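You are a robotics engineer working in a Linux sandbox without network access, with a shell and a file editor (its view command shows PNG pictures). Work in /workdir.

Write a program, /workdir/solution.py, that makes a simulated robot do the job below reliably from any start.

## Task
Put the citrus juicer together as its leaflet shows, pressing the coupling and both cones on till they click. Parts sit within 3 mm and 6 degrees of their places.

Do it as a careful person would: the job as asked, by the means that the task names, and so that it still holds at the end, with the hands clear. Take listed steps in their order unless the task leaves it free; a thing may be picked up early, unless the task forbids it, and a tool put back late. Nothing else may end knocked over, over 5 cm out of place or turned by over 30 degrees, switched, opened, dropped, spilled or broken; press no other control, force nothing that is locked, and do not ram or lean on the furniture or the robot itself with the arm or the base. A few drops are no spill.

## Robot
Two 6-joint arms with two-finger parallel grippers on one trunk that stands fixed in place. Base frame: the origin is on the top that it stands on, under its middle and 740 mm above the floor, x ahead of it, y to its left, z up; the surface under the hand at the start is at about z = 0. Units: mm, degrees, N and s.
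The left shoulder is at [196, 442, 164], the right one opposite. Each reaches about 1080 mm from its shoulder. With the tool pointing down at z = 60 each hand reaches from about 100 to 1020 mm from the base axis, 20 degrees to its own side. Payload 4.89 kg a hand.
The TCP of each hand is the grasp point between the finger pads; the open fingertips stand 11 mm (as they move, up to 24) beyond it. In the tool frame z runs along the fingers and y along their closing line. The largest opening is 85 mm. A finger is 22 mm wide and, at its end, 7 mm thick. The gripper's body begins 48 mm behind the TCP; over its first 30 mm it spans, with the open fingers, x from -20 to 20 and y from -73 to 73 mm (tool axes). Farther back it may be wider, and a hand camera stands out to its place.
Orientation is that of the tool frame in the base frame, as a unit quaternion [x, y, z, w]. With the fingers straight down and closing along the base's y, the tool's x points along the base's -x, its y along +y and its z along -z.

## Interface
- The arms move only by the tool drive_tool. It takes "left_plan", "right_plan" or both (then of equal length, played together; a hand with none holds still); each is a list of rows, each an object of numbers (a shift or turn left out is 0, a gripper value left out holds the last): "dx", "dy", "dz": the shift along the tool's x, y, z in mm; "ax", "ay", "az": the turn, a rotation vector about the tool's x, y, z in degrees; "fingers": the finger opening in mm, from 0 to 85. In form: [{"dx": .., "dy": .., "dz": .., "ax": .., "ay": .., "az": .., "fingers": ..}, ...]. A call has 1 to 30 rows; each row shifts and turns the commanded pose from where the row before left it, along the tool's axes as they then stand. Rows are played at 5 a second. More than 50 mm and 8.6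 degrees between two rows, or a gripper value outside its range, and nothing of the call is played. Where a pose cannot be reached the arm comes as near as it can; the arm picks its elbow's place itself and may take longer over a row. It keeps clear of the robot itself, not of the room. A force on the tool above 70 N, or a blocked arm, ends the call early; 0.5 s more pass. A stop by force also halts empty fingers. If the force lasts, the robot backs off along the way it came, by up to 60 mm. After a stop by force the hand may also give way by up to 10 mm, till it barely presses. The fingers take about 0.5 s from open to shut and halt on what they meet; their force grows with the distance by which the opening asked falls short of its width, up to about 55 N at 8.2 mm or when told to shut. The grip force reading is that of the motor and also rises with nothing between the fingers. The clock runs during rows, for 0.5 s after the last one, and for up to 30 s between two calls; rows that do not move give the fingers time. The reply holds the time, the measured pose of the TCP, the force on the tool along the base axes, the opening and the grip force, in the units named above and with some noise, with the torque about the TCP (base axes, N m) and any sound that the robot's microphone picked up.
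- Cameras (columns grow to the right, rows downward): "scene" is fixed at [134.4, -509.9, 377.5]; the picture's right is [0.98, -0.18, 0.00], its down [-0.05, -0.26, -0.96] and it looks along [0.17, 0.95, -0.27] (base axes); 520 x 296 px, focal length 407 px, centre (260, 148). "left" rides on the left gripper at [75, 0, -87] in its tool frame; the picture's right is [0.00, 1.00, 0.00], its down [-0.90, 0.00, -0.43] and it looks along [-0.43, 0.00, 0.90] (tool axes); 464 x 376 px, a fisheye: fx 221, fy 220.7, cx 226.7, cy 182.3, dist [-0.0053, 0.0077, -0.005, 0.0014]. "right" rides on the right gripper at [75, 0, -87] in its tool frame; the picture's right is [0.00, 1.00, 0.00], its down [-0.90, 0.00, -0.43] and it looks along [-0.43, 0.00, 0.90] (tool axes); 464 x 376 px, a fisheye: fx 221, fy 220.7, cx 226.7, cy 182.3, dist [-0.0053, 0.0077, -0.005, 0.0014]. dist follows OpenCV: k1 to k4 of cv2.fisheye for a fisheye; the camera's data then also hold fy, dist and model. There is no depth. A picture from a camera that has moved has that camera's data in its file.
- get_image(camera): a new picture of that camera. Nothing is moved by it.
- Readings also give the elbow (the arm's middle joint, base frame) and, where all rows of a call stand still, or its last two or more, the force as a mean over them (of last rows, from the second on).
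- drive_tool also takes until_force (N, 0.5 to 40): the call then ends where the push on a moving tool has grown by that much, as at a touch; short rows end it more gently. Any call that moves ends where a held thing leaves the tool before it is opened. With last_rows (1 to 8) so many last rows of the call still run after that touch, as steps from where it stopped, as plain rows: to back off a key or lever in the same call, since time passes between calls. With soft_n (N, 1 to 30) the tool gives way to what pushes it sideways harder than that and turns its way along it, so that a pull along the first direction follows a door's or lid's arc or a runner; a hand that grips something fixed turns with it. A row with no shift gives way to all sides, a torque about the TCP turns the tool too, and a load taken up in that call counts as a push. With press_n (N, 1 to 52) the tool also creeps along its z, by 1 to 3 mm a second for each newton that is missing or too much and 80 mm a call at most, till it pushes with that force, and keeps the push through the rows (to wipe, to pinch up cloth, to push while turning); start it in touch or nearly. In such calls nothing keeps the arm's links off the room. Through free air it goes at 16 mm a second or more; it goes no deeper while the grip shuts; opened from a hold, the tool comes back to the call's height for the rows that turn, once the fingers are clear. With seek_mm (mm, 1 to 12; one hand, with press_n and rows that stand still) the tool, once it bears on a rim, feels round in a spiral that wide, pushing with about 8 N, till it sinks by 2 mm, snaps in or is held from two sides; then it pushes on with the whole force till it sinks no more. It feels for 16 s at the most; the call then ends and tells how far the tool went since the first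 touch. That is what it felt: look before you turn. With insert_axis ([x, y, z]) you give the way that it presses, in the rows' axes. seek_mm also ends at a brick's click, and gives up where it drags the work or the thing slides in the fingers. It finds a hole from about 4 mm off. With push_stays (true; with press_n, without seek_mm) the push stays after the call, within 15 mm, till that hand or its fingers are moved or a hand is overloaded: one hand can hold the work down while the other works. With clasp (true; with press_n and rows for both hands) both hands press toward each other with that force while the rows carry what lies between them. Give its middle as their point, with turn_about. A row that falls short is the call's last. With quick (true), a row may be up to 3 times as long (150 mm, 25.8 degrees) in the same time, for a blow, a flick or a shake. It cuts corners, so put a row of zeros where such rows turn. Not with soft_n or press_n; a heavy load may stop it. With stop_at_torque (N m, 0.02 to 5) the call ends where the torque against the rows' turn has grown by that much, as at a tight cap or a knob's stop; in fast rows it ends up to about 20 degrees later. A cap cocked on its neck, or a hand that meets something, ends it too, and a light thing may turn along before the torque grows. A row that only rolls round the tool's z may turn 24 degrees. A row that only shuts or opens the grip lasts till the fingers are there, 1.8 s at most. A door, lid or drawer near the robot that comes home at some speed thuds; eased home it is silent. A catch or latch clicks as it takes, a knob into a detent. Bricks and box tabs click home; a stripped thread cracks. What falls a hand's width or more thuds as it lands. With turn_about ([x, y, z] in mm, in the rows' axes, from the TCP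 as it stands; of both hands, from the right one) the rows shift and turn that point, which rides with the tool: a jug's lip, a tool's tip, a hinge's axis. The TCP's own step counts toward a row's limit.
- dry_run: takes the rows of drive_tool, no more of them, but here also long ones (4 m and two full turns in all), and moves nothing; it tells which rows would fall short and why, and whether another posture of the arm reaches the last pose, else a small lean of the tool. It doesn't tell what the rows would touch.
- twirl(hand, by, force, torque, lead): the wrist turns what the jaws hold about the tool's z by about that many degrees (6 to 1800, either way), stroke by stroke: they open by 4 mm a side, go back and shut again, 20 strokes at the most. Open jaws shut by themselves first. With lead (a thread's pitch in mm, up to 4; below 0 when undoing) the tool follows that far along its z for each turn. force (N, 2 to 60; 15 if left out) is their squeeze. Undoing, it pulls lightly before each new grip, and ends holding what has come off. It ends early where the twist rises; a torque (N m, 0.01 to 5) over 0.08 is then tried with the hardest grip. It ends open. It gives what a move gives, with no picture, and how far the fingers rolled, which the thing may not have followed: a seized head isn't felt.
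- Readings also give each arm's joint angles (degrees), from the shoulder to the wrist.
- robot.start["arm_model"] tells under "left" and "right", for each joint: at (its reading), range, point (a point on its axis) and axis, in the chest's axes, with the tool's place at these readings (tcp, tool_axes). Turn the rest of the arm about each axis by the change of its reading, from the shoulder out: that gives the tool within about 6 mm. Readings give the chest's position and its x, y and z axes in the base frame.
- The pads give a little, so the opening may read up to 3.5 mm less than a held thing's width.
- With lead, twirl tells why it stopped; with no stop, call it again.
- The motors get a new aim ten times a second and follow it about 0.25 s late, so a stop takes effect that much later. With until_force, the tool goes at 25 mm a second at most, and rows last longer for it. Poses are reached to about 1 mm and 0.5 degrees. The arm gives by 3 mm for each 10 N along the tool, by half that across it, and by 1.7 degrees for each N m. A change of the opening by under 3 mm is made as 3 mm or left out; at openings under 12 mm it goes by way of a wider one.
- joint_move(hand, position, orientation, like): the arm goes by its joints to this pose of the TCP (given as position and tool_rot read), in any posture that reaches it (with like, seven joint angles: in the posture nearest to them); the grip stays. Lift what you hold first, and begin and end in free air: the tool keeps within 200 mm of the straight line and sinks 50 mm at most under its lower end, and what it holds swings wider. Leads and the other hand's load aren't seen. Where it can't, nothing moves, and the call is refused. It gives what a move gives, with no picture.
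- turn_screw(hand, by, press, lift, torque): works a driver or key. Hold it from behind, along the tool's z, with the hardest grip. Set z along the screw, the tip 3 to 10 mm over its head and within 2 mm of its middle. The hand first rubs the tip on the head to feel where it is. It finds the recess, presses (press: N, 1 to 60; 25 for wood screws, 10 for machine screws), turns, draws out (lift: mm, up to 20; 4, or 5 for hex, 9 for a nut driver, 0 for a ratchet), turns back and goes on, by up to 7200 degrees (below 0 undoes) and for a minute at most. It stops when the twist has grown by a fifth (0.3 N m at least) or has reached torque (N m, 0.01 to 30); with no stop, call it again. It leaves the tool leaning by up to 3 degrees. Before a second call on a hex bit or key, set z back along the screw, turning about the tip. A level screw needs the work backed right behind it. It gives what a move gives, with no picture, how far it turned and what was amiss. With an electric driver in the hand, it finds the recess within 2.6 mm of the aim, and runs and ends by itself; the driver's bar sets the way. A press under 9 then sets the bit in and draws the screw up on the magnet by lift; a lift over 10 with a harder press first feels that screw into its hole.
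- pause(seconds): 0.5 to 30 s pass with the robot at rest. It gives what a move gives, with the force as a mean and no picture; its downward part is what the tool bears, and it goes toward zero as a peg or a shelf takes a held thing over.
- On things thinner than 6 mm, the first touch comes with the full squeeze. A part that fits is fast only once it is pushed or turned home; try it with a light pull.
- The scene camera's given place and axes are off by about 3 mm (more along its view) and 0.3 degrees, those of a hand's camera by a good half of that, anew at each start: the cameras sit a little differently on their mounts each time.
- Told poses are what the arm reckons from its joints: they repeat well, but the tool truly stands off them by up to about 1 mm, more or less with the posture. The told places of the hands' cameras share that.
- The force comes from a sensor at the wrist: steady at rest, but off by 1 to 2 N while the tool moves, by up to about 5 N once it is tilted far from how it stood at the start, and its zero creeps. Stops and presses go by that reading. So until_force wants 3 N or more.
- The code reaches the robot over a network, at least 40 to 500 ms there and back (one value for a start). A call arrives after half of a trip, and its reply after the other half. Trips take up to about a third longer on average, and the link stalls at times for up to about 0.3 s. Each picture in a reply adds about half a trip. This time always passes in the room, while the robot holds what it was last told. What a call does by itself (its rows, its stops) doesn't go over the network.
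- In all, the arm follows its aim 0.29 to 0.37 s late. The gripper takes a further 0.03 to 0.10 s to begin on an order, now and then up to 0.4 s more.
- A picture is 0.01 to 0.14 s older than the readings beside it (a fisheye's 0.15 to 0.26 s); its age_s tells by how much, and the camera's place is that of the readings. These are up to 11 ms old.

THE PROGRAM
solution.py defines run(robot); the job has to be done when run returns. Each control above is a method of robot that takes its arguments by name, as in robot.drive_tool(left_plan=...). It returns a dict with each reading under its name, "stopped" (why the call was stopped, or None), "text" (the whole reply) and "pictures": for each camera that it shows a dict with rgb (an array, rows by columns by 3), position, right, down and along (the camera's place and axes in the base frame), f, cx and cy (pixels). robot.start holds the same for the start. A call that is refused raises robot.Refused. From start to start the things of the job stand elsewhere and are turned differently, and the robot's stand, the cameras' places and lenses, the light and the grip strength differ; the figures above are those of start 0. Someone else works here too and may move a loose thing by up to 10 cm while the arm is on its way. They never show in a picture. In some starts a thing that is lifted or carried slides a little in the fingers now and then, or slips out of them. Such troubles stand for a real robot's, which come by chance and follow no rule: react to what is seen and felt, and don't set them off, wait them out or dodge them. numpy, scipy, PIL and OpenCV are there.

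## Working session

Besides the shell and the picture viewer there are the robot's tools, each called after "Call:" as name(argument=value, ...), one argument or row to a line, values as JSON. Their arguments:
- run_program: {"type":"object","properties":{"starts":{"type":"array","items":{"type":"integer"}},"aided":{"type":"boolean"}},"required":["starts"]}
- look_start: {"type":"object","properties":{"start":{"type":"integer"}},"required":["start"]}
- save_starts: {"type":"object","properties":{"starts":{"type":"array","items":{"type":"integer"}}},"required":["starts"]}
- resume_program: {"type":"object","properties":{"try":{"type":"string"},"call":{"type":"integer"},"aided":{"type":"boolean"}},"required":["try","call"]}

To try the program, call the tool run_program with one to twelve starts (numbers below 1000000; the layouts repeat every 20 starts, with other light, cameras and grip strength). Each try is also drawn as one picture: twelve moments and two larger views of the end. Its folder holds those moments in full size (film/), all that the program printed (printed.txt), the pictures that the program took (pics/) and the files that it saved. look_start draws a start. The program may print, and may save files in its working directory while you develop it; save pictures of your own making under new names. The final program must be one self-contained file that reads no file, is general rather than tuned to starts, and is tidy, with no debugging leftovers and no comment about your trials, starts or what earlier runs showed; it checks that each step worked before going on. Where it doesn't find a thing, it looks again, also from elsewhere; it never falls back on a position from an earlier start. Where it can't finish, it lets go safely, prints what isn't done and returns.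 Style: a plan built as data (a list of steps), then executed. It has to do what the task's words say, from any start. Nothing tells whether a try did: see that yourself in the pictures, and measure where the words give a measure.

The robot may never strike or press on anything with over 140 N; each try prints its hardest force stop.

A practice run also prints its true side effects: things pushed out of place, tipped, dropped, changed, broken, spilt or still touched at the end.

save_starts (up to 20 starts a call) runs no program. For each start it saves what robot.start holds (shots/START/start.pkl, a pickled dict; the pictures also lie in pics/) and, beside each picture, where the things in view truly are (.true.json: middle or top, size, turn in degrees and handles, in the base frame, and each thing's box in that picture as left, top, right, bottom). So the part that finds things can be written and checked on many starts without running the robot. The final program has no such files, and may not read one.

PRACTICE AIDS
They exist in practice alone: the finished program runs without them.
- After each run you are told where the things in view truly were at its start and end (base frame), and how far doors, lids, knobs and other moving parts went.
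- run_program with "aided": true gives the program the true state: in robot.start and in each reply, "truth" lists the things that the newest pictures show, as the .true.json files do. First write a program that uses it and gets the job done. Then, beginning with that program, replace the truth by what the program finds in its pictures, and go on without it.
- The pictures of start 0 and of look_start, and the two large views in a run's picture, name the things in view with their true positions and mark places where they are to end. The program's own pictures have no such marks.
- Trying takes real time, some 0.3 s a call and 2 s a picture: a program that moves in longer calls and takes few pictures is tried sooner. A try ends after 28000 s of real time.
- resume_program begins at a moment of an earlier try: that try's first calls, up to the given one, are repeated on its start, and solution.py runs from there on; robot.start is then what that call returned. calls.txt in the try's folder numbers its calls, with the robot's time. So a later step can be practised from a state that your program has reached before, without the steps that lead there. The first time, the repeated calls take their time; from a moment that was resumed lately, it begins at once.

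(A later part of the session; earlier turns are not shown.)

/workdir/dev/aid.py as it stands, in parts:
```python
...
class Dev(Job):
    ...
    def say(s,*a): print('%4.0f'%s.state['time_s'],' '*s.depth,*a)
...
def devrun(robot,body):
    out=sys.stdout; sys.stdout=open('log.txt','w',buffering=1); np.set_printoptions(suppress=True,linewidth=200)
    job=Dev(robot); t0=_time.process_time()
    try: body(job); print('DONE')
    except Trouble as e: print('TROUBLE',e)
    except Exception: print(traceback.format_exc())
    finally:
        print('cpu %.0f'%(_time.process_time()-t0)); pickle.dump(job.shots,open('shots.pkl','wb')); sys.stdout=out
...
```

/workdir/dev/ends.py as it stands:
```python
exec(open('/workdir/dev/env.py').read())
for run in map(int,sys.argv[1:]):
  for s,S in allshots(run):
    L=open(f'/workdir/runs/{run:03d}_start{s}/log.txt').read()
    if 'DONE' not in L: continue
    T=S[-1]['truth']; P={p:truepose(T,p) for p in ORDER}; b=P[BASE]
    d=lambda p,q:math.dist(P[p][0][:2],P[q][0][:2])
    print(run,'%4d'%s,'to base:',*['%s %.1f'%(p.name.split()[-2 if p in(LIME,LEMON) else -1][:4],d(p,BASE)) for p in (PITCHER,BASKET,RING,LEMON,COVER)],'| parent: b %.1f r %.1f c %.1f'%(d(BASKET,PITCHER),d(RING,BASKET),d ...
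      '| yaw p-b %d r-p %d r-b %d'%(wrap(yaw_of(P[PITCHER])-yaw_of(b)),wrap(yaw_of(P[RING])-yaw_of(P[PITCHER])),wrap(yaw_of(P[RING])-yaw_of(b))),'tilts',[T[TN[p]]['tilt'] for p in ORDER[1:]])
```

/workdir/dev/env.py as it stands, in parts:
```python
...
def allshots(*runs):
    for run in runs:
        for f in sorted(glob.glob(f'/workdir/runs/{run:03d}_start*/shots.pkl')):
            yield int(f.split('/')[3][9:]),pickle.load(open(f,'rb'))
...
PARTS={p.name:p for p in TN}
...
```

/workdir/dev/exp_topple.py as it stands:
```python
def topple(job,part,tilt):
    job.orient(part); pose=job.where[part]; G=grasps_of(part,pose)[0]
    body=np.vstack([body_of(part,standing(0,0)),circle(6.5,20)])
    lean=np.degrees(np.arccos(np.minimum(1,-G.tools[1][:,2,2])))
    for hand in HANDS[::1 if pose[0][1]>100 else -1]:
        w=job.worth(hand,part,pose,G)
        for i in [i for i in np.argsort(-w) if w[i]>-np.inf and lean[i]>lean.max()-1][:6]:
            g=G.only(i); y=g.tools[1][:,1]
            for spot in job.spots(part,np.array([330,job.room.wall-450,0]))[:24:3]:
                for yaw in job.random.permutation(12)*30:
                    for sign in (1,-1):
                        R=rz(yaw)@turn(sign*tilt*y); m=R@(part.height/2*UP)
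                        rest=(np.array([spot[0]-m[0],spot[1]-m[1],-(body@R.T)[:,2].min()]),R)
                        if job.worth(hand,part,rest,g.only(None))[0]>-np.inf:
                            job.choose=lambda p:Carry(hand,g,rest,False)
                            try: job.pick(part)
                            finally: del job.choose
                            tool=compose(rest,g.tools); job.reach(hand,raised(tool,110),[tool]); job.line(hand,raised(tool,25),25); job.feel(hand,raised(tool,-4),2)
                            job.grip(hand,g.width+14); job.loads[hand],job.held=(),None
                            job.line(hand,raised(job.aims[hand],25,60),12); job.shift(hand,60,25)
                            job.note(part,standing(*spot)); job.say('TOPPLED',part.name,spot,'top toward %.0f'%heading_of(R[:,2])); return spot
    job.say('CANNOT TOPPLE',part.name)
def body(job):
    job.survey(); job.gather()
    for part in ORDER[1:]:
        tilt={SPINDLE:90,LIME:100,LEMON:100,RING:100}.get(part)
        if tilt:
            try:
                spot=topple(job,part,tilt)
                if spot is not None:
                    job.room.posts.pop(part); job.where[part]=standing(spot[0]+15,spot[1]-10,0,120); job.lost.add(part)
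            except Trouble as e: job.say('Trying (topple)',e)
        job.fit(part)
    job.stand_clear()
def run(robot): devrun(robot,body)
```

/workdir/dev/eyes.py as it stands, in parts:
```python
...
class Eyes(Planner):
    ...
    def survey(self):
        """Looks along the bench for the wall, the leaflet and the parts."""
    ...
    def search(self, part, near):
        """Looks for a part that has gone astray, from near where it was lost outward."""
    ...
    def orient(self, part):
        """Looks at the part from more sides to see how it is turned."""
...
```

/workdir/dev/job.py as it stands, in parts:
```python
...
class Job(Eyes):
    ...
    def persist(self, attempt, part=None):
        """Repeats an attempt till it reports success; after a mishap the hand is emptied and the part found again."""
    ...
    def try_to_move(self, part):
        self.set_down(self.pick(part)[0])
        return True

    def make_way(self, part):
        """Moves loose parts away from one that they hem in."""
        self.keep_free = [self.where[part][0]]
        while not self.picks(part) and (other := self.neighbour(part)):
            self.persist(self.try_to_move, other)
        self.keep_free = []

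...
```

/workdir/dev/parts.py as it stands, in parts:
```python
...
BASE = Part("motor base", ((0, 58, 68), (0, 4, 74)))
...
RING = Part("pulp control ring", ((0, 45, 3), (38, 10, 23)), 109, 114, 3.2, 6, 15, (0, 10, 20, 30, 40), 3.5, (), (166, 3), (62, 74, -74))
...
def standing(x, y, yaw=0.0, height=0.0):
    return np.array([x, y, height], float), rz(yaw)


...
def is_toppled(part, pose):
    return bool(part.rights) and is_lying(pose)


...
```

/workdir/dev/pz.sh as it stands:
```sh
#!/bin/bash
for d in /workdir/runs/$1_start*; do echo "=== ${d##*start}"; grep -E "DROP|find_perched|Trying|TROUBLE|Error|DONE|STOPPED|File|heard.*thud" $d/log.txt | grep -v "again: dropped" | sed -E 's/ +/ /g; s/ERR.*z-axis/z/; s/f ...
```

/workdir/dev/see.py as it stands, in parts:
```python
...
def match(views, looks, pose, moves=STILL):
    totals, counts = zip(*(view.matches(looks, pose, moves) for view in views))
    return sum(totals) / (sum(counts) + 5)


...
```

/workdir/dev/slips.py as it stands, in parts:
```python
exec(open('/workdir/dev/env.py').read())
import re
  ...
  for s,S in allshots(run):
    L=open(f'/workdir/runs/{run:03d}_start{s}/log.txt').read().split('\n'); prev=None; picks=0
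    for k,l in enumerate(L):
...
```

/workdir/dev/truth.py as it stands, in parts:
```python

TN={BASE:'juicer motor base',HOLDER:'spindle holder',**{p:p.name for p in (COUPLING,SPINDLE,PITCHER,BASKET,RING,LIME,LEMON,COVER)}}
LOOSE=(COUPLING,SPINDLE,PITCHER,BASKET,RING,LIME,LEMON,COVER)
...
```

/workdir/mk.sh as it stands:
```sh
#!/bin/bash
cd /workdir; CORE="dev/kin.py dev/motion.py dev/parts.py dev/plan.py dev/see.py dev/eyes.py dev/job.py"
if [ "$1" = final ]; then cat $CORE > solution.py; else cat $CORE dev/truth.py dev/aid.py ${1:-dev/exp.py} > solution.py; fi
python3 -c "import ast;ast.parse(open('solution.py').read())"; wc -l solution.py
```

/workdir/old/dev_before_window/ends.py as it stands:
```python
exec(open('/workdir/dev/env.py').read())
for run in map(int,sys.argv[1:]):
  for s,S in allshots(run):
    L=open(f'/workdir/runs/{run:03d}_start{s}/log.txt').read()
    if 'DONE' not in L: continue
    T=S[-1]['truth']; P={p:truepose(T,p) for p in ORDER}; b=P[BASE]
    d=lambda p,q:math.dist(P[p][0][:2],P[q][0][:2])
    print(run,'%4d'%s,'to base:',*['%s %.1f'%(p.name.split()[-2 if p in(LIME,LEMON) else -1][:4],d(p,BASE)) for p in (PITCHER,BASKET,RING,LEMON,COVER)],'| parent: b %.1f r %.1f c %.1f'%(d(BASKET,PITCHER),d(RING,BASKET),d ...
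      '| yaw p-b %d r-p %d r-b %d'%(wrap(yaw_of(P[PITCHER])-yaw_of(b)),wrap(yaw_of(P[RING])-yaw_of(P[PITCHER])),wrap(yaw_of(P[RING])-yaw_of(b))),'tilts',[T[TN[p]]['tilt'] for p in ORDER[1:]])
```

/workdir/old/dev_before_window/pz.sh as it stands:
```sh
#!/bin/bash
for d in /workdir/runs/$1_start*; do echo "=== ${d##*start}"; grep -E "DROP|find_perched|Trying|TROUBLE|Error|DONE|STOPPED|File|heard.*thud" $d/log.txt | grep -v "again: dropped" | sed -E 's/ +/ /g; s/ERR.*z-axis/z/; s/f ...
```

```bash
cd /workdir && dev/pz.sh 033 8; python3 dev/ends.py 33; python3 dev/lg.py 33 242 230 700 f | cut -c1-170 | head -70
```

```text
=== 240
! the coupling slipped out of the fingers.
 79 heard thud
 79 STOPPED stopped in row 1 (left hand): the held thing left the tool; the commanded pose is now the measured one
 103 FP coupling False [0.24] 0.32 at [383.4 395.4 121. ] yaw -75 lying z [ 0.25 -0.97 -0. ] TRUE [337.0, 603.0, 11.0] 90
 738 heard thud
 738 STOPPED stopped in row 12 (left hand): the held thing left the tool; the commanded pose is now the measured one
! the left arm didn't get through.
 770 FP cover False [0.08] 0.22 at [390.5 356.7 210.3] yaw -0 z [-0. 0. 1.] TRUE [434.0, 443.0, 32.0] 0
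DONE
=== 241
DONE
=== 242
 317 STOPPED stopped in row 7 (right hand): the held thing left the tool; the commanded pose is now the measured one
! the right arm didn't get through.
 350 FP basket False [0.01] 0.13 at [504.3 48.4 206.2] yaw 0 z [-0. -0. 1.] TRUE [493.0, 65.0, 42.0] 41
! the basket isn't to be seen.
 496 FP basket False [0.03] 0.15 at [504.3 48.4 206.2] yaw 0 z [-0. -0. 1.] TRUE [493.0, 65.0, 42.0] 41
! the basket isn't to be seen.
 643 FP basket False [0.0] 0.14 at [504.3 48.4 206.2] yaw 0 z [-0. -0. 1.] TRUE [493.0, 65.0, 42.0] 41
! the basket isn't to be seen.
TROUBLE all tries have failed
=== 243
DONE
=== 244
! the coupling has moved.
DONE
=== 245
! the lime has moved.
DONE
=== 246
 557 STOPPED stopped in row 4 (right hand): the held thing left the tool; the commanded pose is now the measured one
DONE
=== 247
DONE
=== 248
DONE
=== 249
! the coupling has moved.
DONE
=== 250
 239 STOPPED stopped in row 4 (left hand): the held thing left the tool; the commanded pose is now the measured one
! the left arm didn't get through.
DONE
=== 251
 148 STOPPED stopped in row 3 (left hand): the held thing left the tool; the commanded pose is now the measured one
! the left arm didn't get through.
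DONE
33  240 to base: pitc 1.6 bask 1.0 ring 1.4 lemo 0.0 cove 1.4 | parent: b 0.6 r 1.0 c 1.0 | yaw p-b -1 r-p 0 r-b -1 tilts [0, 0, 0, 0, 0, 0, 0, 0]
33  241 to base: pitc 0.3 bask 1.0 ring 0.0 lemo 0.0 cove 1.0 | parent: b 0.7 r 1.0 c 0.0 | yaw p-b 0 r-p 0 r-b 0 tilts [0, 0, 0, 0, 0, 0, 0, 0]
33  243 to base: pitc 0.7 bask 1.0 ring 1.4 lemo 1.0 cove 1.0 | parent: b 0.5 r 1.0 c 0.0 | yaw p-b 1 r-p -1 r-b 0 tilts [0, 0, 0, 0, 0, 0, 0, 0]
33  244 to base: pitc 1.7 bask 1.4 ring 1.4 lemo 1.0 cove 2.8 | parent: b 1.6 r 0.0 c 1.4 | yaw p-b 0 r-p 2 r-b 2 tilts [0, 0, 0, 0, 0, 0, 0, 0]
33  245 to base: pitc 0.4 bask 1.0 ring 2.0 lemo 1.0 cove 1.4 | parent: b 0.9 r 1.0 c 1.0 | yaw p-b -2 r-p 0 r-b -2 tilts [0, 0, 0, 0, 0, 0, 0, 0]
33  246 to base: pitc 1.3 bask 1.4 ring 1.4 lemo 1.0 cove 1.4 | parent: b 0.7 r 0.0 c 0.0 | yaw p-b -2 r-p 1 r-b -1 tilts [0, 1, 0, 0, 0, 1, 1, 0]
33  247 to base: pitc 0.8 bask 1.4 ring 1.4 lemo 1.4 cove 1.0 | parent: b 1.1 r 0.0 c 1.0 | yaw p-b 0 r-p 2 r-b 2 tilts [0, 0, 0, 0, 0, 0, 0, 0]
33  248 to base: pitc 1.1 bask 1.4 ring 2.2 lemo 1.4 cove 2.2 | parent: b 0.7 r 1.0 c 1.0 | yaw p-b 0 r-p 0 r-b 0 tilts [0, 0, 0, 0, 0, 0, 0, 0]
33  249 to base: pitc 2.0 bask 1.4 ring 2.2 lemo 1.4 cove 1.4 | parent: b 0.6 r 1.0 c 0.0 | yaw p-b 1 r-p -1 r-b 0 tilts [0, 0, 0, 0, 0, 0, 0, 0]
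33  250 to base: pitc 0.8 bask 0.0 ring 1.0 lemo 0.0 cove 1.4 | parent: b 0.8 r 1.0 c 1.4 | yaw p-b 0 r-p 1 r-b 1 tilts [0, 0, 0, 0, 0, 0, 0, 0]
33  251 to base: pitc 1.0 bask 1.0 ring 1.0 lemo 1.0 cove 2.2 | parent: b 1.3 r 0.0 c 1.4 | yaw p-b 0 r-p 0 r-b 0 tilts [0, 1, 0, 0, 0, 1, 1, 0]
===== 242
234 track base T 0.61 at [395.1 46.2 37. ] yaw -57 ERR [0.1 0.2 0. ] yaw 0
243 push
246 sink short 30.3
246 tap_about
254 sink short 0.5
256 grip l 38 -> 38.9 [394.6 44.6 107.3] [0.2 0.1 0. ]
257 check_seat pitcher
260 track pitcher T 0.35 at [395.3 46. 92. ] yaw -56 ERR [-0.3 0.3 0. ] yaw -1
260 align pitcher
264 track pitcher T 0.22 at [393.7 47. 92. ] yaw -79 ERR [-1.9 1.3 0. ] yaw -24
268 track pitcher T 0.2 at [393.9 46.1 92. ] yaw -86 ERR [-1.7 0.4 0. ] yaw -31
276 track pitcher T 0.21 at [393.9 47.4 92. ] yaw -55 ERR [-1.7 1.7 0. ] yaw 0
284 track pitcher T 0.23 at [393.7 46.4 92. ] yaw -54 ERR [-1.9 0.7 0. ] yaw 1
294 track pitcher T 0.22 at [396. 46.9 92. ] yaw -55 ERR [0.4 1.2 0. ] yaw 0
294 orient_anew pitcher at [396. 46.9 92. ] yaw -55 ERR [0.4 1.2 0. ] yaw 0
294 fit basket
294 pick basket
294 choose right seat lean 0 w 22
296 grip r 36 -> 36.3 [480.8 -285.6 571.5] [-0.3 1. -0.4]
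305 track basket T 0.67 at [454.4 -156.7 13. ] yaw 0 ERR [-0.6 -0.7 0. ] yaw 85
309 track basket T 0.65 at [454.6 -156. 13. ] yaw 0 ERR [-0.4 -0. 0. ] yaw 85
314 grip r 0 -> 22.1 [455.8 -156.1 27.3] [-0.5 1.3 2.2]
317 insert basket
317 STOPPED stopped in row 7 (right hand): the held thing left the tool
317 Trying again: the right arm didn't get through.
320 put_back basket
321 grip r 0 -> 0.0 [505.4 48.4 220.2] [-0.9 -0.6 -0.7]
322 grip r 30 -> 29.9 [505.4 48.4 220.2] [-0.9 -0.3 -0.3]
324 retrieve basket
324 search basket
350 find_perched basket F [0.01] 0.13 at [504.3 48.4 206.2] yaw 0 ERR [11.3 -16.6 164.2] yaw 74 tilt 41 z-axis [-0. -0. 1.] TRUE [493.0, 65.0, 42.0] 41
357 find basket F at [504.3 48.4 206.2] yaw 0 ERR [11.3 -16.6 164.2] yaw 74 tilt 41
398 NOROUTE right [30. 0. 55. 55. 90. 0.] [72. 34. 73. 102. 101. -63.] [[52.0, 47.0], [565.0, 146.0]] other [30. -12. 66.8 54.9 90.1 0.2]
408 find basket F at [504.3 48.4 206.2] yaw 0 ERR [11.3 -16.6 164.2] yaw 74 tilt 41
412 NOROUTE left [75. -0. 55. 55. 90. -0.] [58. 63. 22. 77. 96. -42.] [[52.0, 49.0], [565.0, 140.0]] other [29.6 -12.2 67.2 55.1 89.6 -0.6]
412 make_room NO ROOM
412 NOROUTE left [75. -0. 55. 55. 90. -0.] [46. 53. 35. 78. 79. 48.] [[52.0, 70.0], [565.0, 174.0]] other [29.6 -12.2 67.2 55.1 89.6 -0.6]
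412 make_room NO ROOM
412 NOROUTE left [75. -0. 55. 55. 90. -0.] [48. 44. 53. 97. 93. 74.] [[52.0, 79.0], [565.0, 178.0]] other [29.6 -12.2 67.2 55.1 89.6 -0.6]
426 find basket F at [504.3 48.4 206.2] yaw 0 ERR [11.3 -16.6 164.2] yaw 74 tilt 41
454 NOROUTE right [60. -12. 67. 55. 90. -0.] [67. 41. 58. 97. 92. 134.] [[52.0, 40.0], [554.0, 166.0]] other [15.1 -12.2 67.2 55.2 89.9 0.2]
464 find basket F at [504.3 48.4 206.2] yaw 0 ERR [11.3 -16.6 164.2] yaw 74 tilt 41
464 Trying again: the basket isn't to be seen.
464 retrieve basket
464 search basket
464 NOROUTE right [67. 41. 58. 97. 92. 134.] [0. 0. 55. 55. 90. 0.] [[46.0, 52.0], [166.0, 564.0]] other [15.1 -0.1 55. 55. 90. 0.1]
464 NOROUTE right [67. 41. 58. 97. 92. 134.] [0. -12. 67. 55. 90. 0.] [[46.0, 52.0], [166.0, 555.0]] other [15.1 -0.1 55. 55. 90. 0.1]
496 find_perched basket F [0.03] 0.15 at [504.3 48.4 206.2] yaw 0 ERR [11.3 -16.6 164.2] yaw 74 tilt 41 z-axis [-0. -0. 1.] TRUE [493.0, 65.0, 42.0] 41
503 find basket F at [504.3 48.4 206.2] yaw 0 ERR [11.3 -16.6 164.2] yaw 74 tilt 41
540 NOROUTE right [-15. -12. 67. 55. 90. -0.] [59. 35. 71. 101. 86. 37.] [[52.0, 62.0], [557.0, 149.0]] other [15.1 0.3 54.6 54.8 90.1 0.1]
552 find basket F at [504.3 48.4 206.2] yaw 0 ERR [11.3 -16.6 164.2] yaw 74 tilt 41
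580 NOROUTE right [61. 50. 49. 106. 97. -138.] [30. -12. 67. 55. 90. 0.] [[77.0, 52.0], [146.0, 555.0]] other [14.8 -0.2 55.3 55.1 89.9 0. ]
590 NOROUTE left [15. -0. 55. 55. 90. 0.] [70. 45. 51. 89. 96. -38.] [[52.0, 30.0], [564.0, 157.0]] other [29.8 -0.1 55.3 55.4 89.8 -0.4]
600 find basket F at [504.3 48.4 206.2] yaw 0 ERR [11.3 -16.6 164.2] yaw 74 tilt 41
614 Trying again: the basket isn't to be seen.
614 retrieve basket
614 search basket
643 find_perched basket F [0.0] 0.14 at [504.3 48.4 206.2] yaw 0 ERR [11.3 -16.6 164.2] yaw 74 tilt 41 z-axis [-0. -0. 1.] TRUE [493.0, 65.0, 42.0] 41
656 find basket F at [504.3 48.4 206.2] yaw 0 ERR [11.3 -16.6 164.2] yaw 74 tilt 41
```

View /workdir/runs/033_start242/film.png

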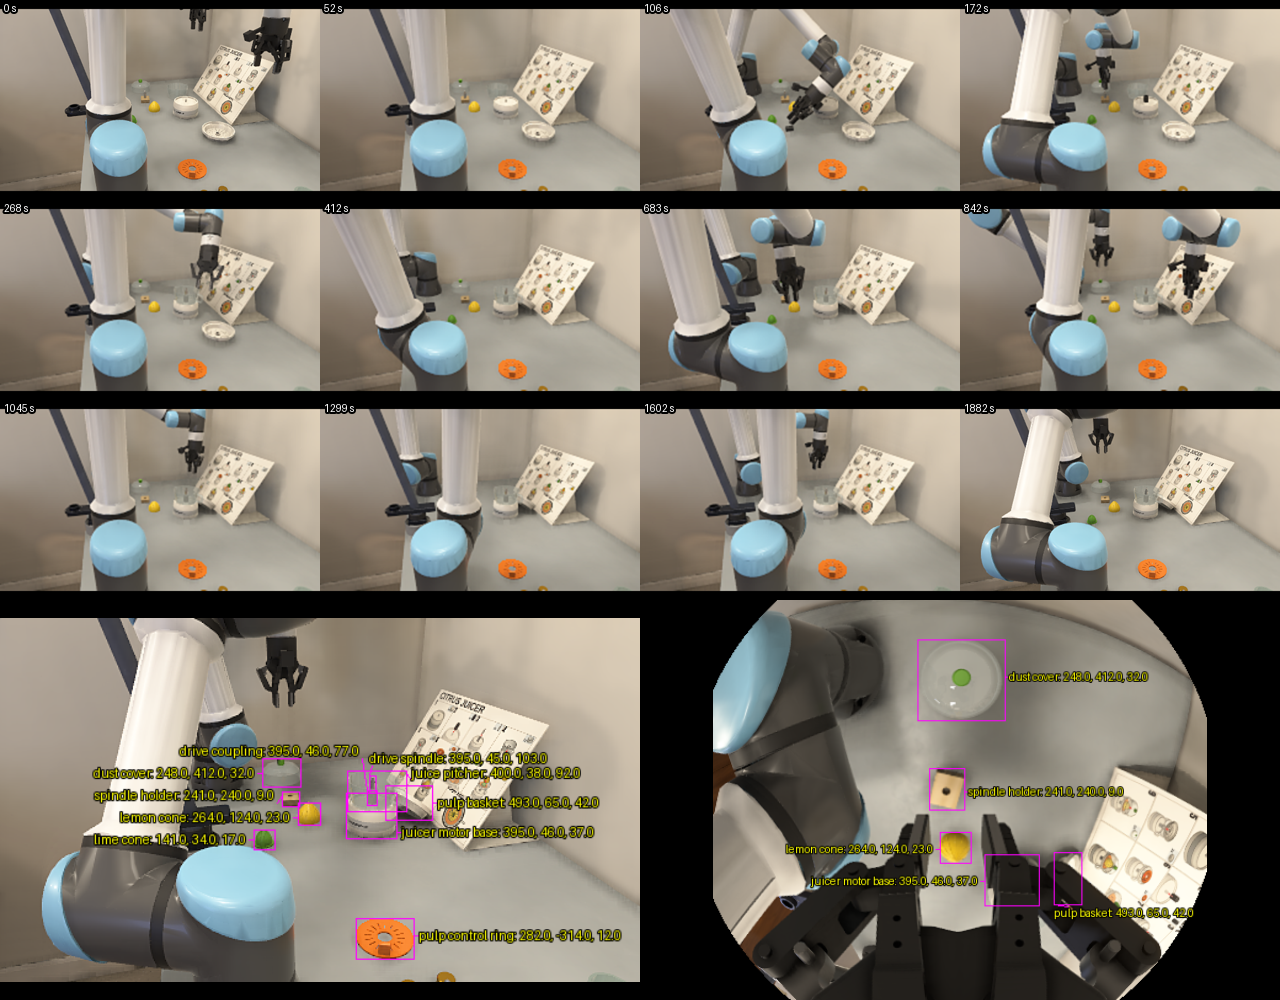

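```bash
cd /workdir && cat dev/slips.py; cat > /tmp/s2.py <<'E'
exec(open('/workdir/dev/env.py').read())
import re
n=0
for run in range(23,34):
  for s,S in allshots(run):
    if not S or 'seen' not in S[0]: continue
    n+=1
    log=open(glob.glob(f'/workdir/runs/{run:03d}_start{s}/log.txt')[0]).read().split('\n')
    for i,l in enumerate(log):
        if 'left the tool' in l:
            t=float(l.split()[0]); prev=[k for k in log[:i] if re.match(r' *\d+ +pick ',k)]
            if not prev: continue
            name=prev[-1].split('pick ')[1].strip(); p=PARTS[name]; tn=TN[p]
            g=[k for k in log[:i] if re.match(r' *\d+ +grip . 0 ',k)]; tg=float(g[-1].split()[0]) if g else 0
            nxt=[k for k in log[i:i+12] if re.match(r' *\d+ +grip . 0 ',k)]
            x=next((x for x in S if x['state']['time_s']>t+3 and tn in x['seen']),None)
            if x: 
                T=x['truth']; b=T['juicer motor base']['centre']; c=T[tn]['centre']
                print(run,s,name.split()[-2 if 'cone' in name else -1],'dt %.0f'%(t-tg),'from',re.sub(' +',' ',re.search(r'\[.*?\]',nxt[0]).group(0)) if nxt else '','->',c,'tilt',T[tn]['tilt'],'dbase %.0f'%math.dist(b[:2],c[:2]))
print(n)
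E
python3 /tmp/s2.py
```

```text
exec(open('/workdir/dev/env.py').read())
import re
for run in map(int,sys.argv[1:]):
  for s,S in allshots(run):
    L=open(f'/workdir/runs/{run:03d}_start{s}/log.txt').read().split('\n'); prev=None; picks=0
    for k,l in enumerate(L):
        m=re.match(r' *(\d+) +grip (\w) 0 -> (\S+) \[(.*?)\]',l)
        if m and float(m.group(3))>3: picks+=1
        if m and float(m.group(3))<3 and 'put_back' in L[k-1]:
            t=int(m.group(1)); name=L[k-1].split('put_back')[1].strip()
            after=[x for x in S if x['state']['time_s']>t and name in x['seen']]
            if not after: print(run,s,name,'never seen'); continue
            T=after[0]['truth']; c=np.array(T[name]['centre']); b=np.array(T[TN[BASE]]['centre']); h=np.array(m.group(4).split(),float)
            print(run,s,'%-18s'%name,'t',t,'hand z %.0f, %.0f from juicer'%(h[2],math.dist(h[:2],b[:2])),'-> z %.0f tilt %.0f, %.0f from juicer'%(c[2],T[name]['tilt'],math.dist(c[:2],b[:2])),'| after',after[0]['tag'].split()[0],[x.split(None,1)[1][:40].strip() for x in L[:k] if re.match(r' *\d+ +(pick|insert|set_down)',x)][-1])
23 2 coupling dt 3 from [201. -59. 134.9] -> [197.0, -61.0, 11.0] tilt 90 dbase 225
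24 0 lemon dt 48 from [349.8 289.6 141.6] -> [350.0, 289.0, 142.0] tilt 0 dbase 0
24 0 lemon dt 58 from [349.6 290.3 141.7] -> [350.0, 290.0, 142.0] tilt 1 dbase 1
24 0 lemon dt 68 from [350.2 290.3 141.6] -> [350.0, 290.0, 142.0] tilt 0 dbase 0
24 0 lemon dt 57 from [348.8 290.6 142.6] -> [350.0, 290.0, 142.0] tilt 0 dbase 0
24 0 lemon dt 56 from [349.8 291.3 141.6] -> [350.0, 290.0, 142.0] tilt 0 dbase 0
24 0 lemon dt 57 from [349.4 290.7 141.8] -> [350.0, 290.0, 142.0] tilt 0 dbase 0
24 0 lemon dt 55 from  -> [351.0, 291.0, 142.0] tilt 1 dbase 1
24 0 lemon dt 56 from [349.5 290.8 141.7] -> [350.0, 291.0, 142.0] tilt 0 dbase 1
24 0 lemon dt 56 from  -> [350.0, 291.0, 142.0] tilt 1 dbase 1
24 1 coupling dt 0 from [166.5 190.6 58.7] -> [176.0, 206.0, 11.0] tilt 90 dbase 244
24 1 basket dt 2 from [412.9 -53.9 63.3] -> [414.0, -55.0, 13.0] tilt 0 dbase 184
24 2 ring dt 4 from [ 416.7 -169.8 207.5] -> [380.0, -207.0, 12.0] tilt 0 dbase 253
24 3 lime dt 62 from  -> [215.0, 355.0, 133.0] tilt 0 dbase 0
24 3 lemon dt 55 from  -> [215.0, 356.0, 142.0] tilt 1 dbase 1
25 11 pitcher dt 8 from [530.6 31.4 71.4] -> [540.0, 44.0, 30.0] tilt 0 dbase 433
25 11 pitcher dt 0 from [529.6 28.3 76.9] -> [539.0, 29.0, 30.0] tilt 0 dbase 442
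25 3 lemon dt 62 from  -> [215.0, 356.0, 142.0] tilt 0 dbase 1
25 5 ring dt 3 from [357.9 300.4 149.3] -> [320.0, 300.0, 12.0] tilt 0 dbase 244
25 5 cover dt 0 from [379.6 869.9 108.1] -> [380.0, 870.0, 32.0] tilt 0 dbase 330
25 6 cover dt 0 from [216.9 539.9 109.5] -> [213.0, 535.0, 32.0] tilt 0 dbase 399
26 10 basket dt 7 from [475.8 0.5 174.5] -> [444.0, -50.0, 13.0] tilt 0 dbase 177
26 12 lemon dt 45 from  -> [266.0, 48.0, 142.0] tilt 0 dbase 0
26 13 pitcher dt 2 from [399.4 307.8 155.1] -> [386.0, 355.0, 30.0] tilt 0 dbase 256
26 13 ring dt 3 from [470.7 29.4 254.9] -> [424.0, -61.0, 12.0] tilt 0 dbase 162
26 13 ring dt 1 from [447.3 -30.5 149.1] -> [434.0, -48.0, 12.0] tilt 0 dbase 150
26 13 lime dt 8 from [309.9 25.9 179.2] -> [226.0, -142.0, 15.0] tilt 115 dbase 304
26 8 lemon dt 63 from  -> [376.0, 9.0, 142.0] tilt 0 dbase 1
26 9 basket dt 0 from [417.5 355.3 59.1] -> [420.0, 358.0, 13.0] tilt 0 dbase 190
26 9 ring dt 0 from [457.2 404.8 181.4] -> [446.0, 231.0, 3.0] tilt 166 dbase 319
28 15 ring dt 3 from [154.8 -4.5 221.3] -> [106.0, 110.0, 3.0] tilt 166 dbase 216
28 18 spindle dt 10 from  -> [278.0, 98.0, 7.0] tilt 90 dbase 128
28 18 spindle dt 3 from [285.3 136.2 120.1] -> [272.0, 64.0, 7.0] tilt 90 dbase 140
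28 18 ring dt 3 from [480.9 127.5 193.7] -> [498.0, -123.0, 3.0] tilt 166 dbase 434
29 105 lemon dt 53 from  -> [371.0, 539.0, 142.0] tilt 0 dbase 0
29 117 basket dt 8 from [408.3 391.7 202.4] -> [438.0, 397.0, 139.0] tilt 8 dbase 31
29 117 basket dt 2 from [474.4 516.5 137. ] -> [436.0, 508.0, 13.0] tilt 0 dbase 120
29 117 ring dt 9 from [400.4 424.2 226.9] -> [487.0, 314.0, 3.0] tilt 166 dbase 115
29 19 basket dt 0 from [267.3 266.2 47.4] -> [267.0, 268.0, 13.0] tilt 0 dbase 243
29 9 coupling dt 2 from [207.9 348.5 135.3] -> [212.0, 364.0, 15.0] tilt 0 dbase 224
29 9 ring dt 2 from [447.4 220.1 148.9] -> [414.0, 217.0, 12.0] tilt 0 dbase 325
30 203 spindle dt 1 from [203.7 485. 161.5] -> [199.0, 486.0, 31.0] tilt 0 dbase 132
31 209 cover dt 2 from [415.4 922.4 185.9] -> [416.0, 934.0, 32.0] tilt 0 dbase 401
31 210 spindle dt 0 from [242.7 199.5 82.6] -> [242.0, 200.0, 31.0] tilt 0 dbase 173
31 210 pitcher dt 2 from [423. 272.1 152.9] -> [428.0, 264.0, 30.0] tilt 0 dbase 148
31 210 ring dt 1 from [401. 160.1 259.2] -> [393.0, 133.0, 140.0] tilt 5 dbase 11
31 210 lime dt 62 from  -> [394.0, 122.0, 133.0] tilt 1 dbase 0
31 210 lemon dt 3 from [364.2 115.8 193.9] -> [531.0, -14.0, 2.0] tilt 180 dbase 195
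31 212 cover dt 2 from [264.5 388.3 186. ] -> [258.0, 401.0, 32.0] tilt 0 dbase 359
31 214 ring dt 2 from [268.7 172. 148.8] -> [250.0, 193.0, 12.0] tilt 0 dbase 333
31 215 coupling dt 3 from [224.7 182. 135.8] -> [240.0, 180.0, 11.0] tilt 90 dbase 114
32 221 lime dt 55 from  -> [409.0, 130.0, 133.0] tilt 2 dbase 1
32 237 pitcher dt 0 from [428.5 618.8 77.2] -> [424.0, 629.0, 30.0] tilt 0 dbase 239
32 237 ring dt 4 from [319.5 204.6 177.9] -> [318.0, 214.0, 12.0] tilt 0 dbase 199
32 237 ring dt 3 from [358.8 393.9 215.7] -> [229.0, 312.0, 3.0] tilt 166 dbase 196
33 240 coupling dt 3 from [383.5 394.8 136.8] -> [337.0, 603.0, 11.0] tilt 90 dbase 312
33 240 cover dt 3 from [390.7 357.5 254.5] -> [434.0, 443.0, 32.0] tilt 0 dbase 174
33 242 basket dt 3 from [505.4 48.4 220.2] -> [493.0, 65.0, 42.0] tilt 41 dbase 100
33 246 lemon dt 55 from  -> [403.0, 183.0, 142.0] tilt 1 dbase 1
33 250 pitcher dt 0 from [421.9 272.4 77.4] -> [431.0, 270.0, 30.0] tilt 0 dbase 154
33 251 cover dt 2 from [174.4 700.5 186.1] -> [176.0, 710.0, 32.0] tilt 0 dbase 392
73
```

```bash
cd /workdir && python3 - <<'E'
s=open('dev/exp_topple.py').read()
s=s[:s.index('def body')]
s=s.replace("np.array([330,job.room.wall-450,0])","np.array([job.random.uniform(200,480),job.room.wall-job.random.uniform(150,800),0])")
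s+='''
def body(job):
    job.survey(); job.orient(BASE)
    def right(part):
        job.orient(part)
        if not is_toppled(part,job.where[part]): return True
        job.make_way(part); job.say('RIGHTING'); job.try_to_move(part); return False
    for k in range(4):
        try: spot=topple(job,RING,100)
        except Trouble as e:
            job.say('Trying (topple)',e); job.persist(lambda p:True,RING); continue
        if spot is None: continue
        job.room.posts.pop(RING); job.where[RING]=standing(spot[0]+15,spot[1]-10,0,20); job.lost.add(RING)
        job.persist(right,RING); job.say('RIGHTED',job.T[TN[RING]]['tilt'])
def run(robot): devrun(robot,body)
'''
open('dev/exp_ring.py','w').write(s)
E
./mk.sh dev/exp_ring.py
```

```text
1942 solution.py
```

Call:
run_program(
  starts=[260,261,264,266,269,274],
  aided=true,
)

```text
start 260: the program ran to its end; ended at 44 s after 32 calls; force stops 0; side effects: none; picture: runs/034_start260/film.png
truly, at the start (base frame, mm): juicer motor base middle [350.0, 291.0, 37.0], turned 0.0 degrees; drive spindle middle [209.0, 456.0, 31.0], turned -65.0 degrees; juice pitcher middle [445.0, 516.0, 30.0], turned 0.0 degrees; pulp basket middle [421.0, 120.0, 13.0], turned -41.0 degrees; pulp control ring middle [188.0, 322.0, 12.0], turned 35.0 degrees; dust cover middle [334.0, 731.0, 32.0], turned -39.0 degrees; drive coupling middle [384.0, 396.0, 11.0], turned -76.0 degrees; lime cone middle [289.0, 69.0, 17.0], turned -173.0 degrees; lemon cone middle [286.0, 534.0, 23.0], turned -175.0 degrees; spindle holder middle [209.0, 456.0, 9.0], turned -65.0 degrees; brass thumb nut middle [326.0, -175.0, 8.0], turned -90.0 degrees; citrus juicer leaflet middle [643.0, 362.0, 133.0], turned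 -90.0 degrees; brass thumb nut middle [271.0, -175.0, 8.0], turned -90.0 degrees; stand post middle [276.0, -247.0, 51.0], turned -90.0 degrees; glass vase middle [441.0, -305.0, 50.0], turned -90.0 degrees; glass vase middle [361.0, -305.0, 50.0], turned -90.0 degrees
truly, at the end (base frame, mm): juicer motor base middle [350.0, 291.0, 37.0], turned 0.0 degrees; drive spindle middle [209.0, 456.0, 31.0], turned -65.0 degrees; juice pitcher middle [445.0, 516.0, 30.0], turned 0.0 degrees; pulp basket middle [421.0, 120.0, 13.0], turned -41.0 degrees; pulp control ring middle [188.0, 322.0, 12.0], turned 35.0 degrees; dust cover middle [334.0, 731.0, 32.0], turned -39.0 degrees; drive coupling middle [384.0, 396.0, 11.0], turned -76.0 degrees; lime cone middle [289.0, 69.0, 17.0], turned -173.0 degrees; lemon cone middle [286.0, 534.0, 23.0], turned -175.0 degrees; spindle holder middle [209.0, 456.0, 9.0], turned -65.0 degrees; brass thumb nut middle [326.0, -175.0, 8.0], turned -90.0 degrees; brass thumb nut middle [271.0, -175.0, 8.0], turned -90.0 degrees; citrus juicer leaflet middle [643.0, 362.0, 133.0], turned -90.0 degrees; stand post middle [276.0, -247.0, 51.0], turned -90.0 degrees

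start 261: the program ran to its end; ended at 2584 s after 1460 calls; force stops 0; side effects: none; picture: runs/034_start261/film.png
truly, at the start (base frame, mm): juicer motor base middle [408.0, 129.0, 37.0], turned 104.0 degrees; drive spindle middle [244.0, 199.0, 31.0], turned -72.0 degrees; juice pitcher middle [443.0, 290.0, 30.0], turned 1.0 degrees; pulp basket middle [413.0, -54.0, 13.0], turned 8.0 degrees; pulp control ring middle [209.0, -155.0, 12.0], turned 42.0 degrees; dust cover middle [402.0, 461.0, 32.0], turned 153.0 degrees; drive coupling middle [166.0, 206.0, 11.0], turned -88.0 degrees; lime cone middle [289.0, 21.0, 17.0], turned -62.0 degrees; lemon cone middle [253.0, 400.0, 23.0], turned -73.0 degrees; citrus juicer leaflet middle [640.0, 100.0, 133.0], turned -90.0 degrees; spindle holder middle [244.0, 199.0, 9.0], turned -72.0 degrees
truly, at the end (base frame, mm): juicer motor base middle [408.0, 129.0, 37.0], turned 104.0 degrees; drive spindle middle [243.0, 203.0, 31.0], turned -66.0 degrees; juice pitcher middle [444.0, 290.0, 30.0], turned 1.0 degrees; pulp basket middle [409.0, -55.0, 13.0], turned 8.0 degrees; pulp control ring middle [506.0, 272.0, 32.0], turned 82.0 degrees; dust cover middle [402.0, 461.0, 32.0], turned 153.0 degrees; drive coupling middle [166.0, 206.0, 11.0], turned -88.0 degrees; lime cone middle [299.0, 32.0, 17.0], turned -65.0 degrees; lemon cone middle [253.0, 400.0, 23.0], turned -73.0 degrees; spindle holder middle [243.0, 202.0, 9.0], turned -68.0 degrees; citrus juicer leaflet middle [640.0, 100.0, 133.0], turned -90.0 degrees

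start 264: the program ran to its end; ended at 2597 s after 1515 calls; force stops 0; side effects: none; picture: runs/034_start264/film.png
truly, at the start (base frame, mm): juicer motor base middle [407.0, 271.0, 37.0], turned 87.0 degrees; drive spindle middle [283.0, 419.0, 31.0], turned -90.0 degrees; juice pitcher middle [447.0, 515.0, 30.0], turned -9.0 degrees; pulp basket middle [411.0, 81.0, 13.0], turned -91.0 degrees; pulp control ring middle [224.0, 14.0, 12.0], turned 108.0 degrees; dust cover middle [180.0, 610.0, 32.0], turned -85.0 degrees; drive coupling middle [220.0, 482.0, 11.0], turned -13.0 degrees; lime cone middle [256.0, 182.0, 17.0], turned -19.0 degrees; lemon cone middle [215.0, 318.0, 23.0], turned -174.0 degrees; citrus juicer leaflet middle [640.0, 300.0, 133.0], turned -90.0 degrees; brass thumb nut middle [326.0, -225.0, 8.0], turned -90.0 degrees; spindle holder middle [283.0, 419.0, 9.0], turned -90.0 degrees; brass thumb nut middle [271.0, -225.0, 8.0], turned -90.0 degrees
truly, at the end (base frame, mm): juicer motor base middle [407.0, 271.0, 37.0], turned 87.0 degrees; drive spindle middle [283.0, 419.0, 31.0], turned -90.0 degrees; juice pitcher middle [447.0, 515.0, 30.0], turned -9.0 degrees; pulp basket middle [399.0, 72.0, 13.0], turned -93.0 degrees; pulp control ring middle [641.0, -57.0, 3.0], turned -4.0 degrees; dust cover middle [180.0, 610.0, 32.0], turned -85.0 degrees; drive coupling middle [220.0, 482.0, 11.0], turned -13.0 degrees; lime cone middle [256.0, 182.0, 17.0], turned -19.0 degrees; lemon cone middle [215.0, 318.0, 23.0], turned -174.0 degrees; spindle holder middle [283.0, 419.0, 9.0], turned -90.0 degrees; citrus juicer leaflet middle [640.0, 300.0, 133.0], turned -90.0 degrees

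start 266: the program ran to its end; ended at 854 s after 475 calls; force stops 0; side effects: none; picture: runs/034_start266/film.png
truly, at the start (base frame, mm): juicer motor base middle [404.0, 183.0, 37.0], turned -157.0 degrees; drive spindle middle [260.0, 308.0, 31.0], turned -85.0 degrees; juice pitcher middle [399.0, 338.0, 30.0], turned -1.0 degrees; pulp basket middle [450.0, -4.0, 13.0], turned -74.0 degrees; pulp control ring middle [275.0, -95.0, 12.0], turned 2.0 degrees; dust cover middle [214.0, 540.0, 32.0], turned 79.0 degrees; drive coupling middle [206.0, 47.0, 11.0], turned 146.0 degrees; lime cone middle [316.0, -212.0, 17.0], turned 70.0 degrees; lemon cone middle [211.0, 210.0, 23.0], turned 38.0 degrees; citrus juicer leaflet middle [640.0, 200.0, 133.0], turned -90.0 degrees; spindle holder middle [260.0, 308.0, 9.0], turned -85.0 degrees
truly, at the end (base frame, mm): juicer motor base middle [404.0, 183.0, 37.0], turned -157.0 degrees; drive spindle middle [260.0, 308.0, 31.0], turned -85.0 degrees; juice pitcher middle [399.0, 338.0, 30.0], turned -1.0 degrees; pulp basket middle [450.0, -16.0, 13.0], turned -67.0 degrees; pulp control ring middle [500.0, 159.0, 16.0], turned 129.0 degrees; dust cover middle [214.0, 540.0, 32.0], turned 79.0 degrees; drive coupling middle [206.0, 47.0, 11.0], turned 146.0 degrees; lime cone middle [316.0, -212.0, 17.0], turned 70.0 degrees; lemon cone middle [211.0, 210.0, 23.0], turned 38.0 degrees; citrus juicer leaflet middle [640.0, 200.0, 133.0], turned -90.0 degrees; spindle holder middle [260.0, 308.0, 9.0], turned -85.0 degrees

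start 269: the program ran to its end; ended at 540 s after 299 calls; force stops 0; side effects: none; picture: runs/034_start269/film.png
truly, at the start (base frame, mm): juicer motor base middle [355.0, 537.0, 37.0], turned 37.0 degrees; drive spindle middle [304.0, 688.0, 31.0], turned -105.0 degrees; juice pitcher middle [124.0, 799.0, 30.0], turned 176.0 degrees; pulp basket middle [418.0, 356.0, 13.0], turned -91.0 degrees; pulp control ring middle [410.0, 214.0, 12.0], turned 8.0 degrees; dust cover middle [416.0, 923.0, 32.0], turned -156.0 degrees; drive coupling middle [216.0, 364.0, 11.0], turned -118.0 degrees; lime cone middle [227.0, 443.0, 17.0], turned -28.0 degrees; lemon cone middle [207.0, 618.0, 23.0], turned -160.0 degrees; glass vase middle [361.0, -55.0, 50.0], turned -90.0 degrees; glass vase middle [441.0, -55.0, 50.0], turned -90.0 degrees; stand post middle [276.0, 3.0, 51.0], turned -90.0 degrees; stand post middle [276.0, -53.0, 51.0], turned -90.0 degrees; brass thumb nut middle [326.0, 75.0, 8.0], turned -90.0 degrees; glass vase middle [494.0, -130.0, 50.0], turned -90.0 degrees; post holder middle [276.0, -25.0, 10.0], turned -90.0 degrees
truly, at the end (base frame, mm): juicer motor base middle [355.0, 537.0, 37.0], turned 37.0 degrees; drive spindle middle [304.0, 688.0, 31.0], turned -105.0 degrees; juice pitcher middle [124.0, 799.0, 30.0], turned 176.0 degrees; pulp basket middle [418.0, 356.0, 13.0], turned -91.0 degrees; pulp control ring middle [442.0, 657.0, 12.0], turned -80.0 degrees; dust cover middle [416.0, 923.0, 32.0], turned -156.0 degrees; drive coupling middle [216.0, 364.0, 11.0], turned -118.0 degrees; lime cone middle [227.0, 443.0, 17.0], turned -28.0 degrees; lemon cone middle [207.0, 618.0, 23.0], turned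 -160.0 degrees; spindle holder middle [304.0, 688.0, 9.0], turned -105.0 degrees; citrus juicer leaflet middle [638.0, 543.0, 133.0], turned -90.0 degrees

start 274: the program ran to its end; ended at 213 s after 161 calls; force stops 0; side effects: none; picture: runs/034_start274/film.png
truly, at the start (base frame, mm): juicer motor base middle [410.0, 485.0, 37.0], turned 53.0 degrees; drive spindle middle [277.0, 487.0, 31.0], turned -91.0 degrees; juice pitcher middle [408.0, 679.0, 30.0], turned 11.0 degrees; pulp basket middle [432.0, 277.0, 13.0], turned -176.0 degrees; pulp control ring middle [245.0, 201.0, 12.0], turned -53.0 degrees; dust cover middle [415.0, 837.0, 32.0], turned 77.0 degrees; drive coupling middle [412.0, 156.0, 11.0], turned -141.0 degrees; lime cone middle [259.0, 311.0, 17.0], turned 21.0 degrees; lemon cone middle [289.0, 827.0, 23.0], turned 133.0 degrees; glass vase middle [441.0, -155.0, 50.0], turned -90.0 degrees; glass vase middle [361.0, -155.0, 50.0], turned -90.0 degrees; brass thumb nut middle [326.0, -25.0, 8.0], turned -90.0 degrees; stand post middle [276.0, -97.0, 51.0], turned -90.0 degrees; glass vase middle [494.0, -230.0, 50.0], turned -90.0 degrees; brass thumb nut middle [271.0, -25.0, 8.0], turned -90.0 degrees; stand post middle [276.0, -153.0, 51.0], turned -90.0 degrees
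truly, at the end (base frame, mm): juicer motor base middle [359.0, 412.0, 37.0], turned 52.0 degrees; drive spindle middle [277.0, 487.0, 31.0], turned -91.0 degrees; juice pitcher middle [408.0, 679.0, 30.0], turned 11.0 degrees; pulp basket middle [432.0, 277.0, 13.0], turned -176.0 degrees; pulp control ring middle [194.0, 659.0, 3.0], turned -46.0 degrees; dust cover middle [415.0, 837.0, 32.0], turned 77.0 degrees; drive coupling middle [412.0, 156.0, 11.0], turned -141.0 degrees; lime cone middle [259.0, 311.0, 17.0], turned 21.0 degrees; lemon cone middle [289.0, 827.0, 23.0], turned 133.0 degrees; spindle holder middle [277.0, 487.0, 9.0], turned -91.0 degrees
```

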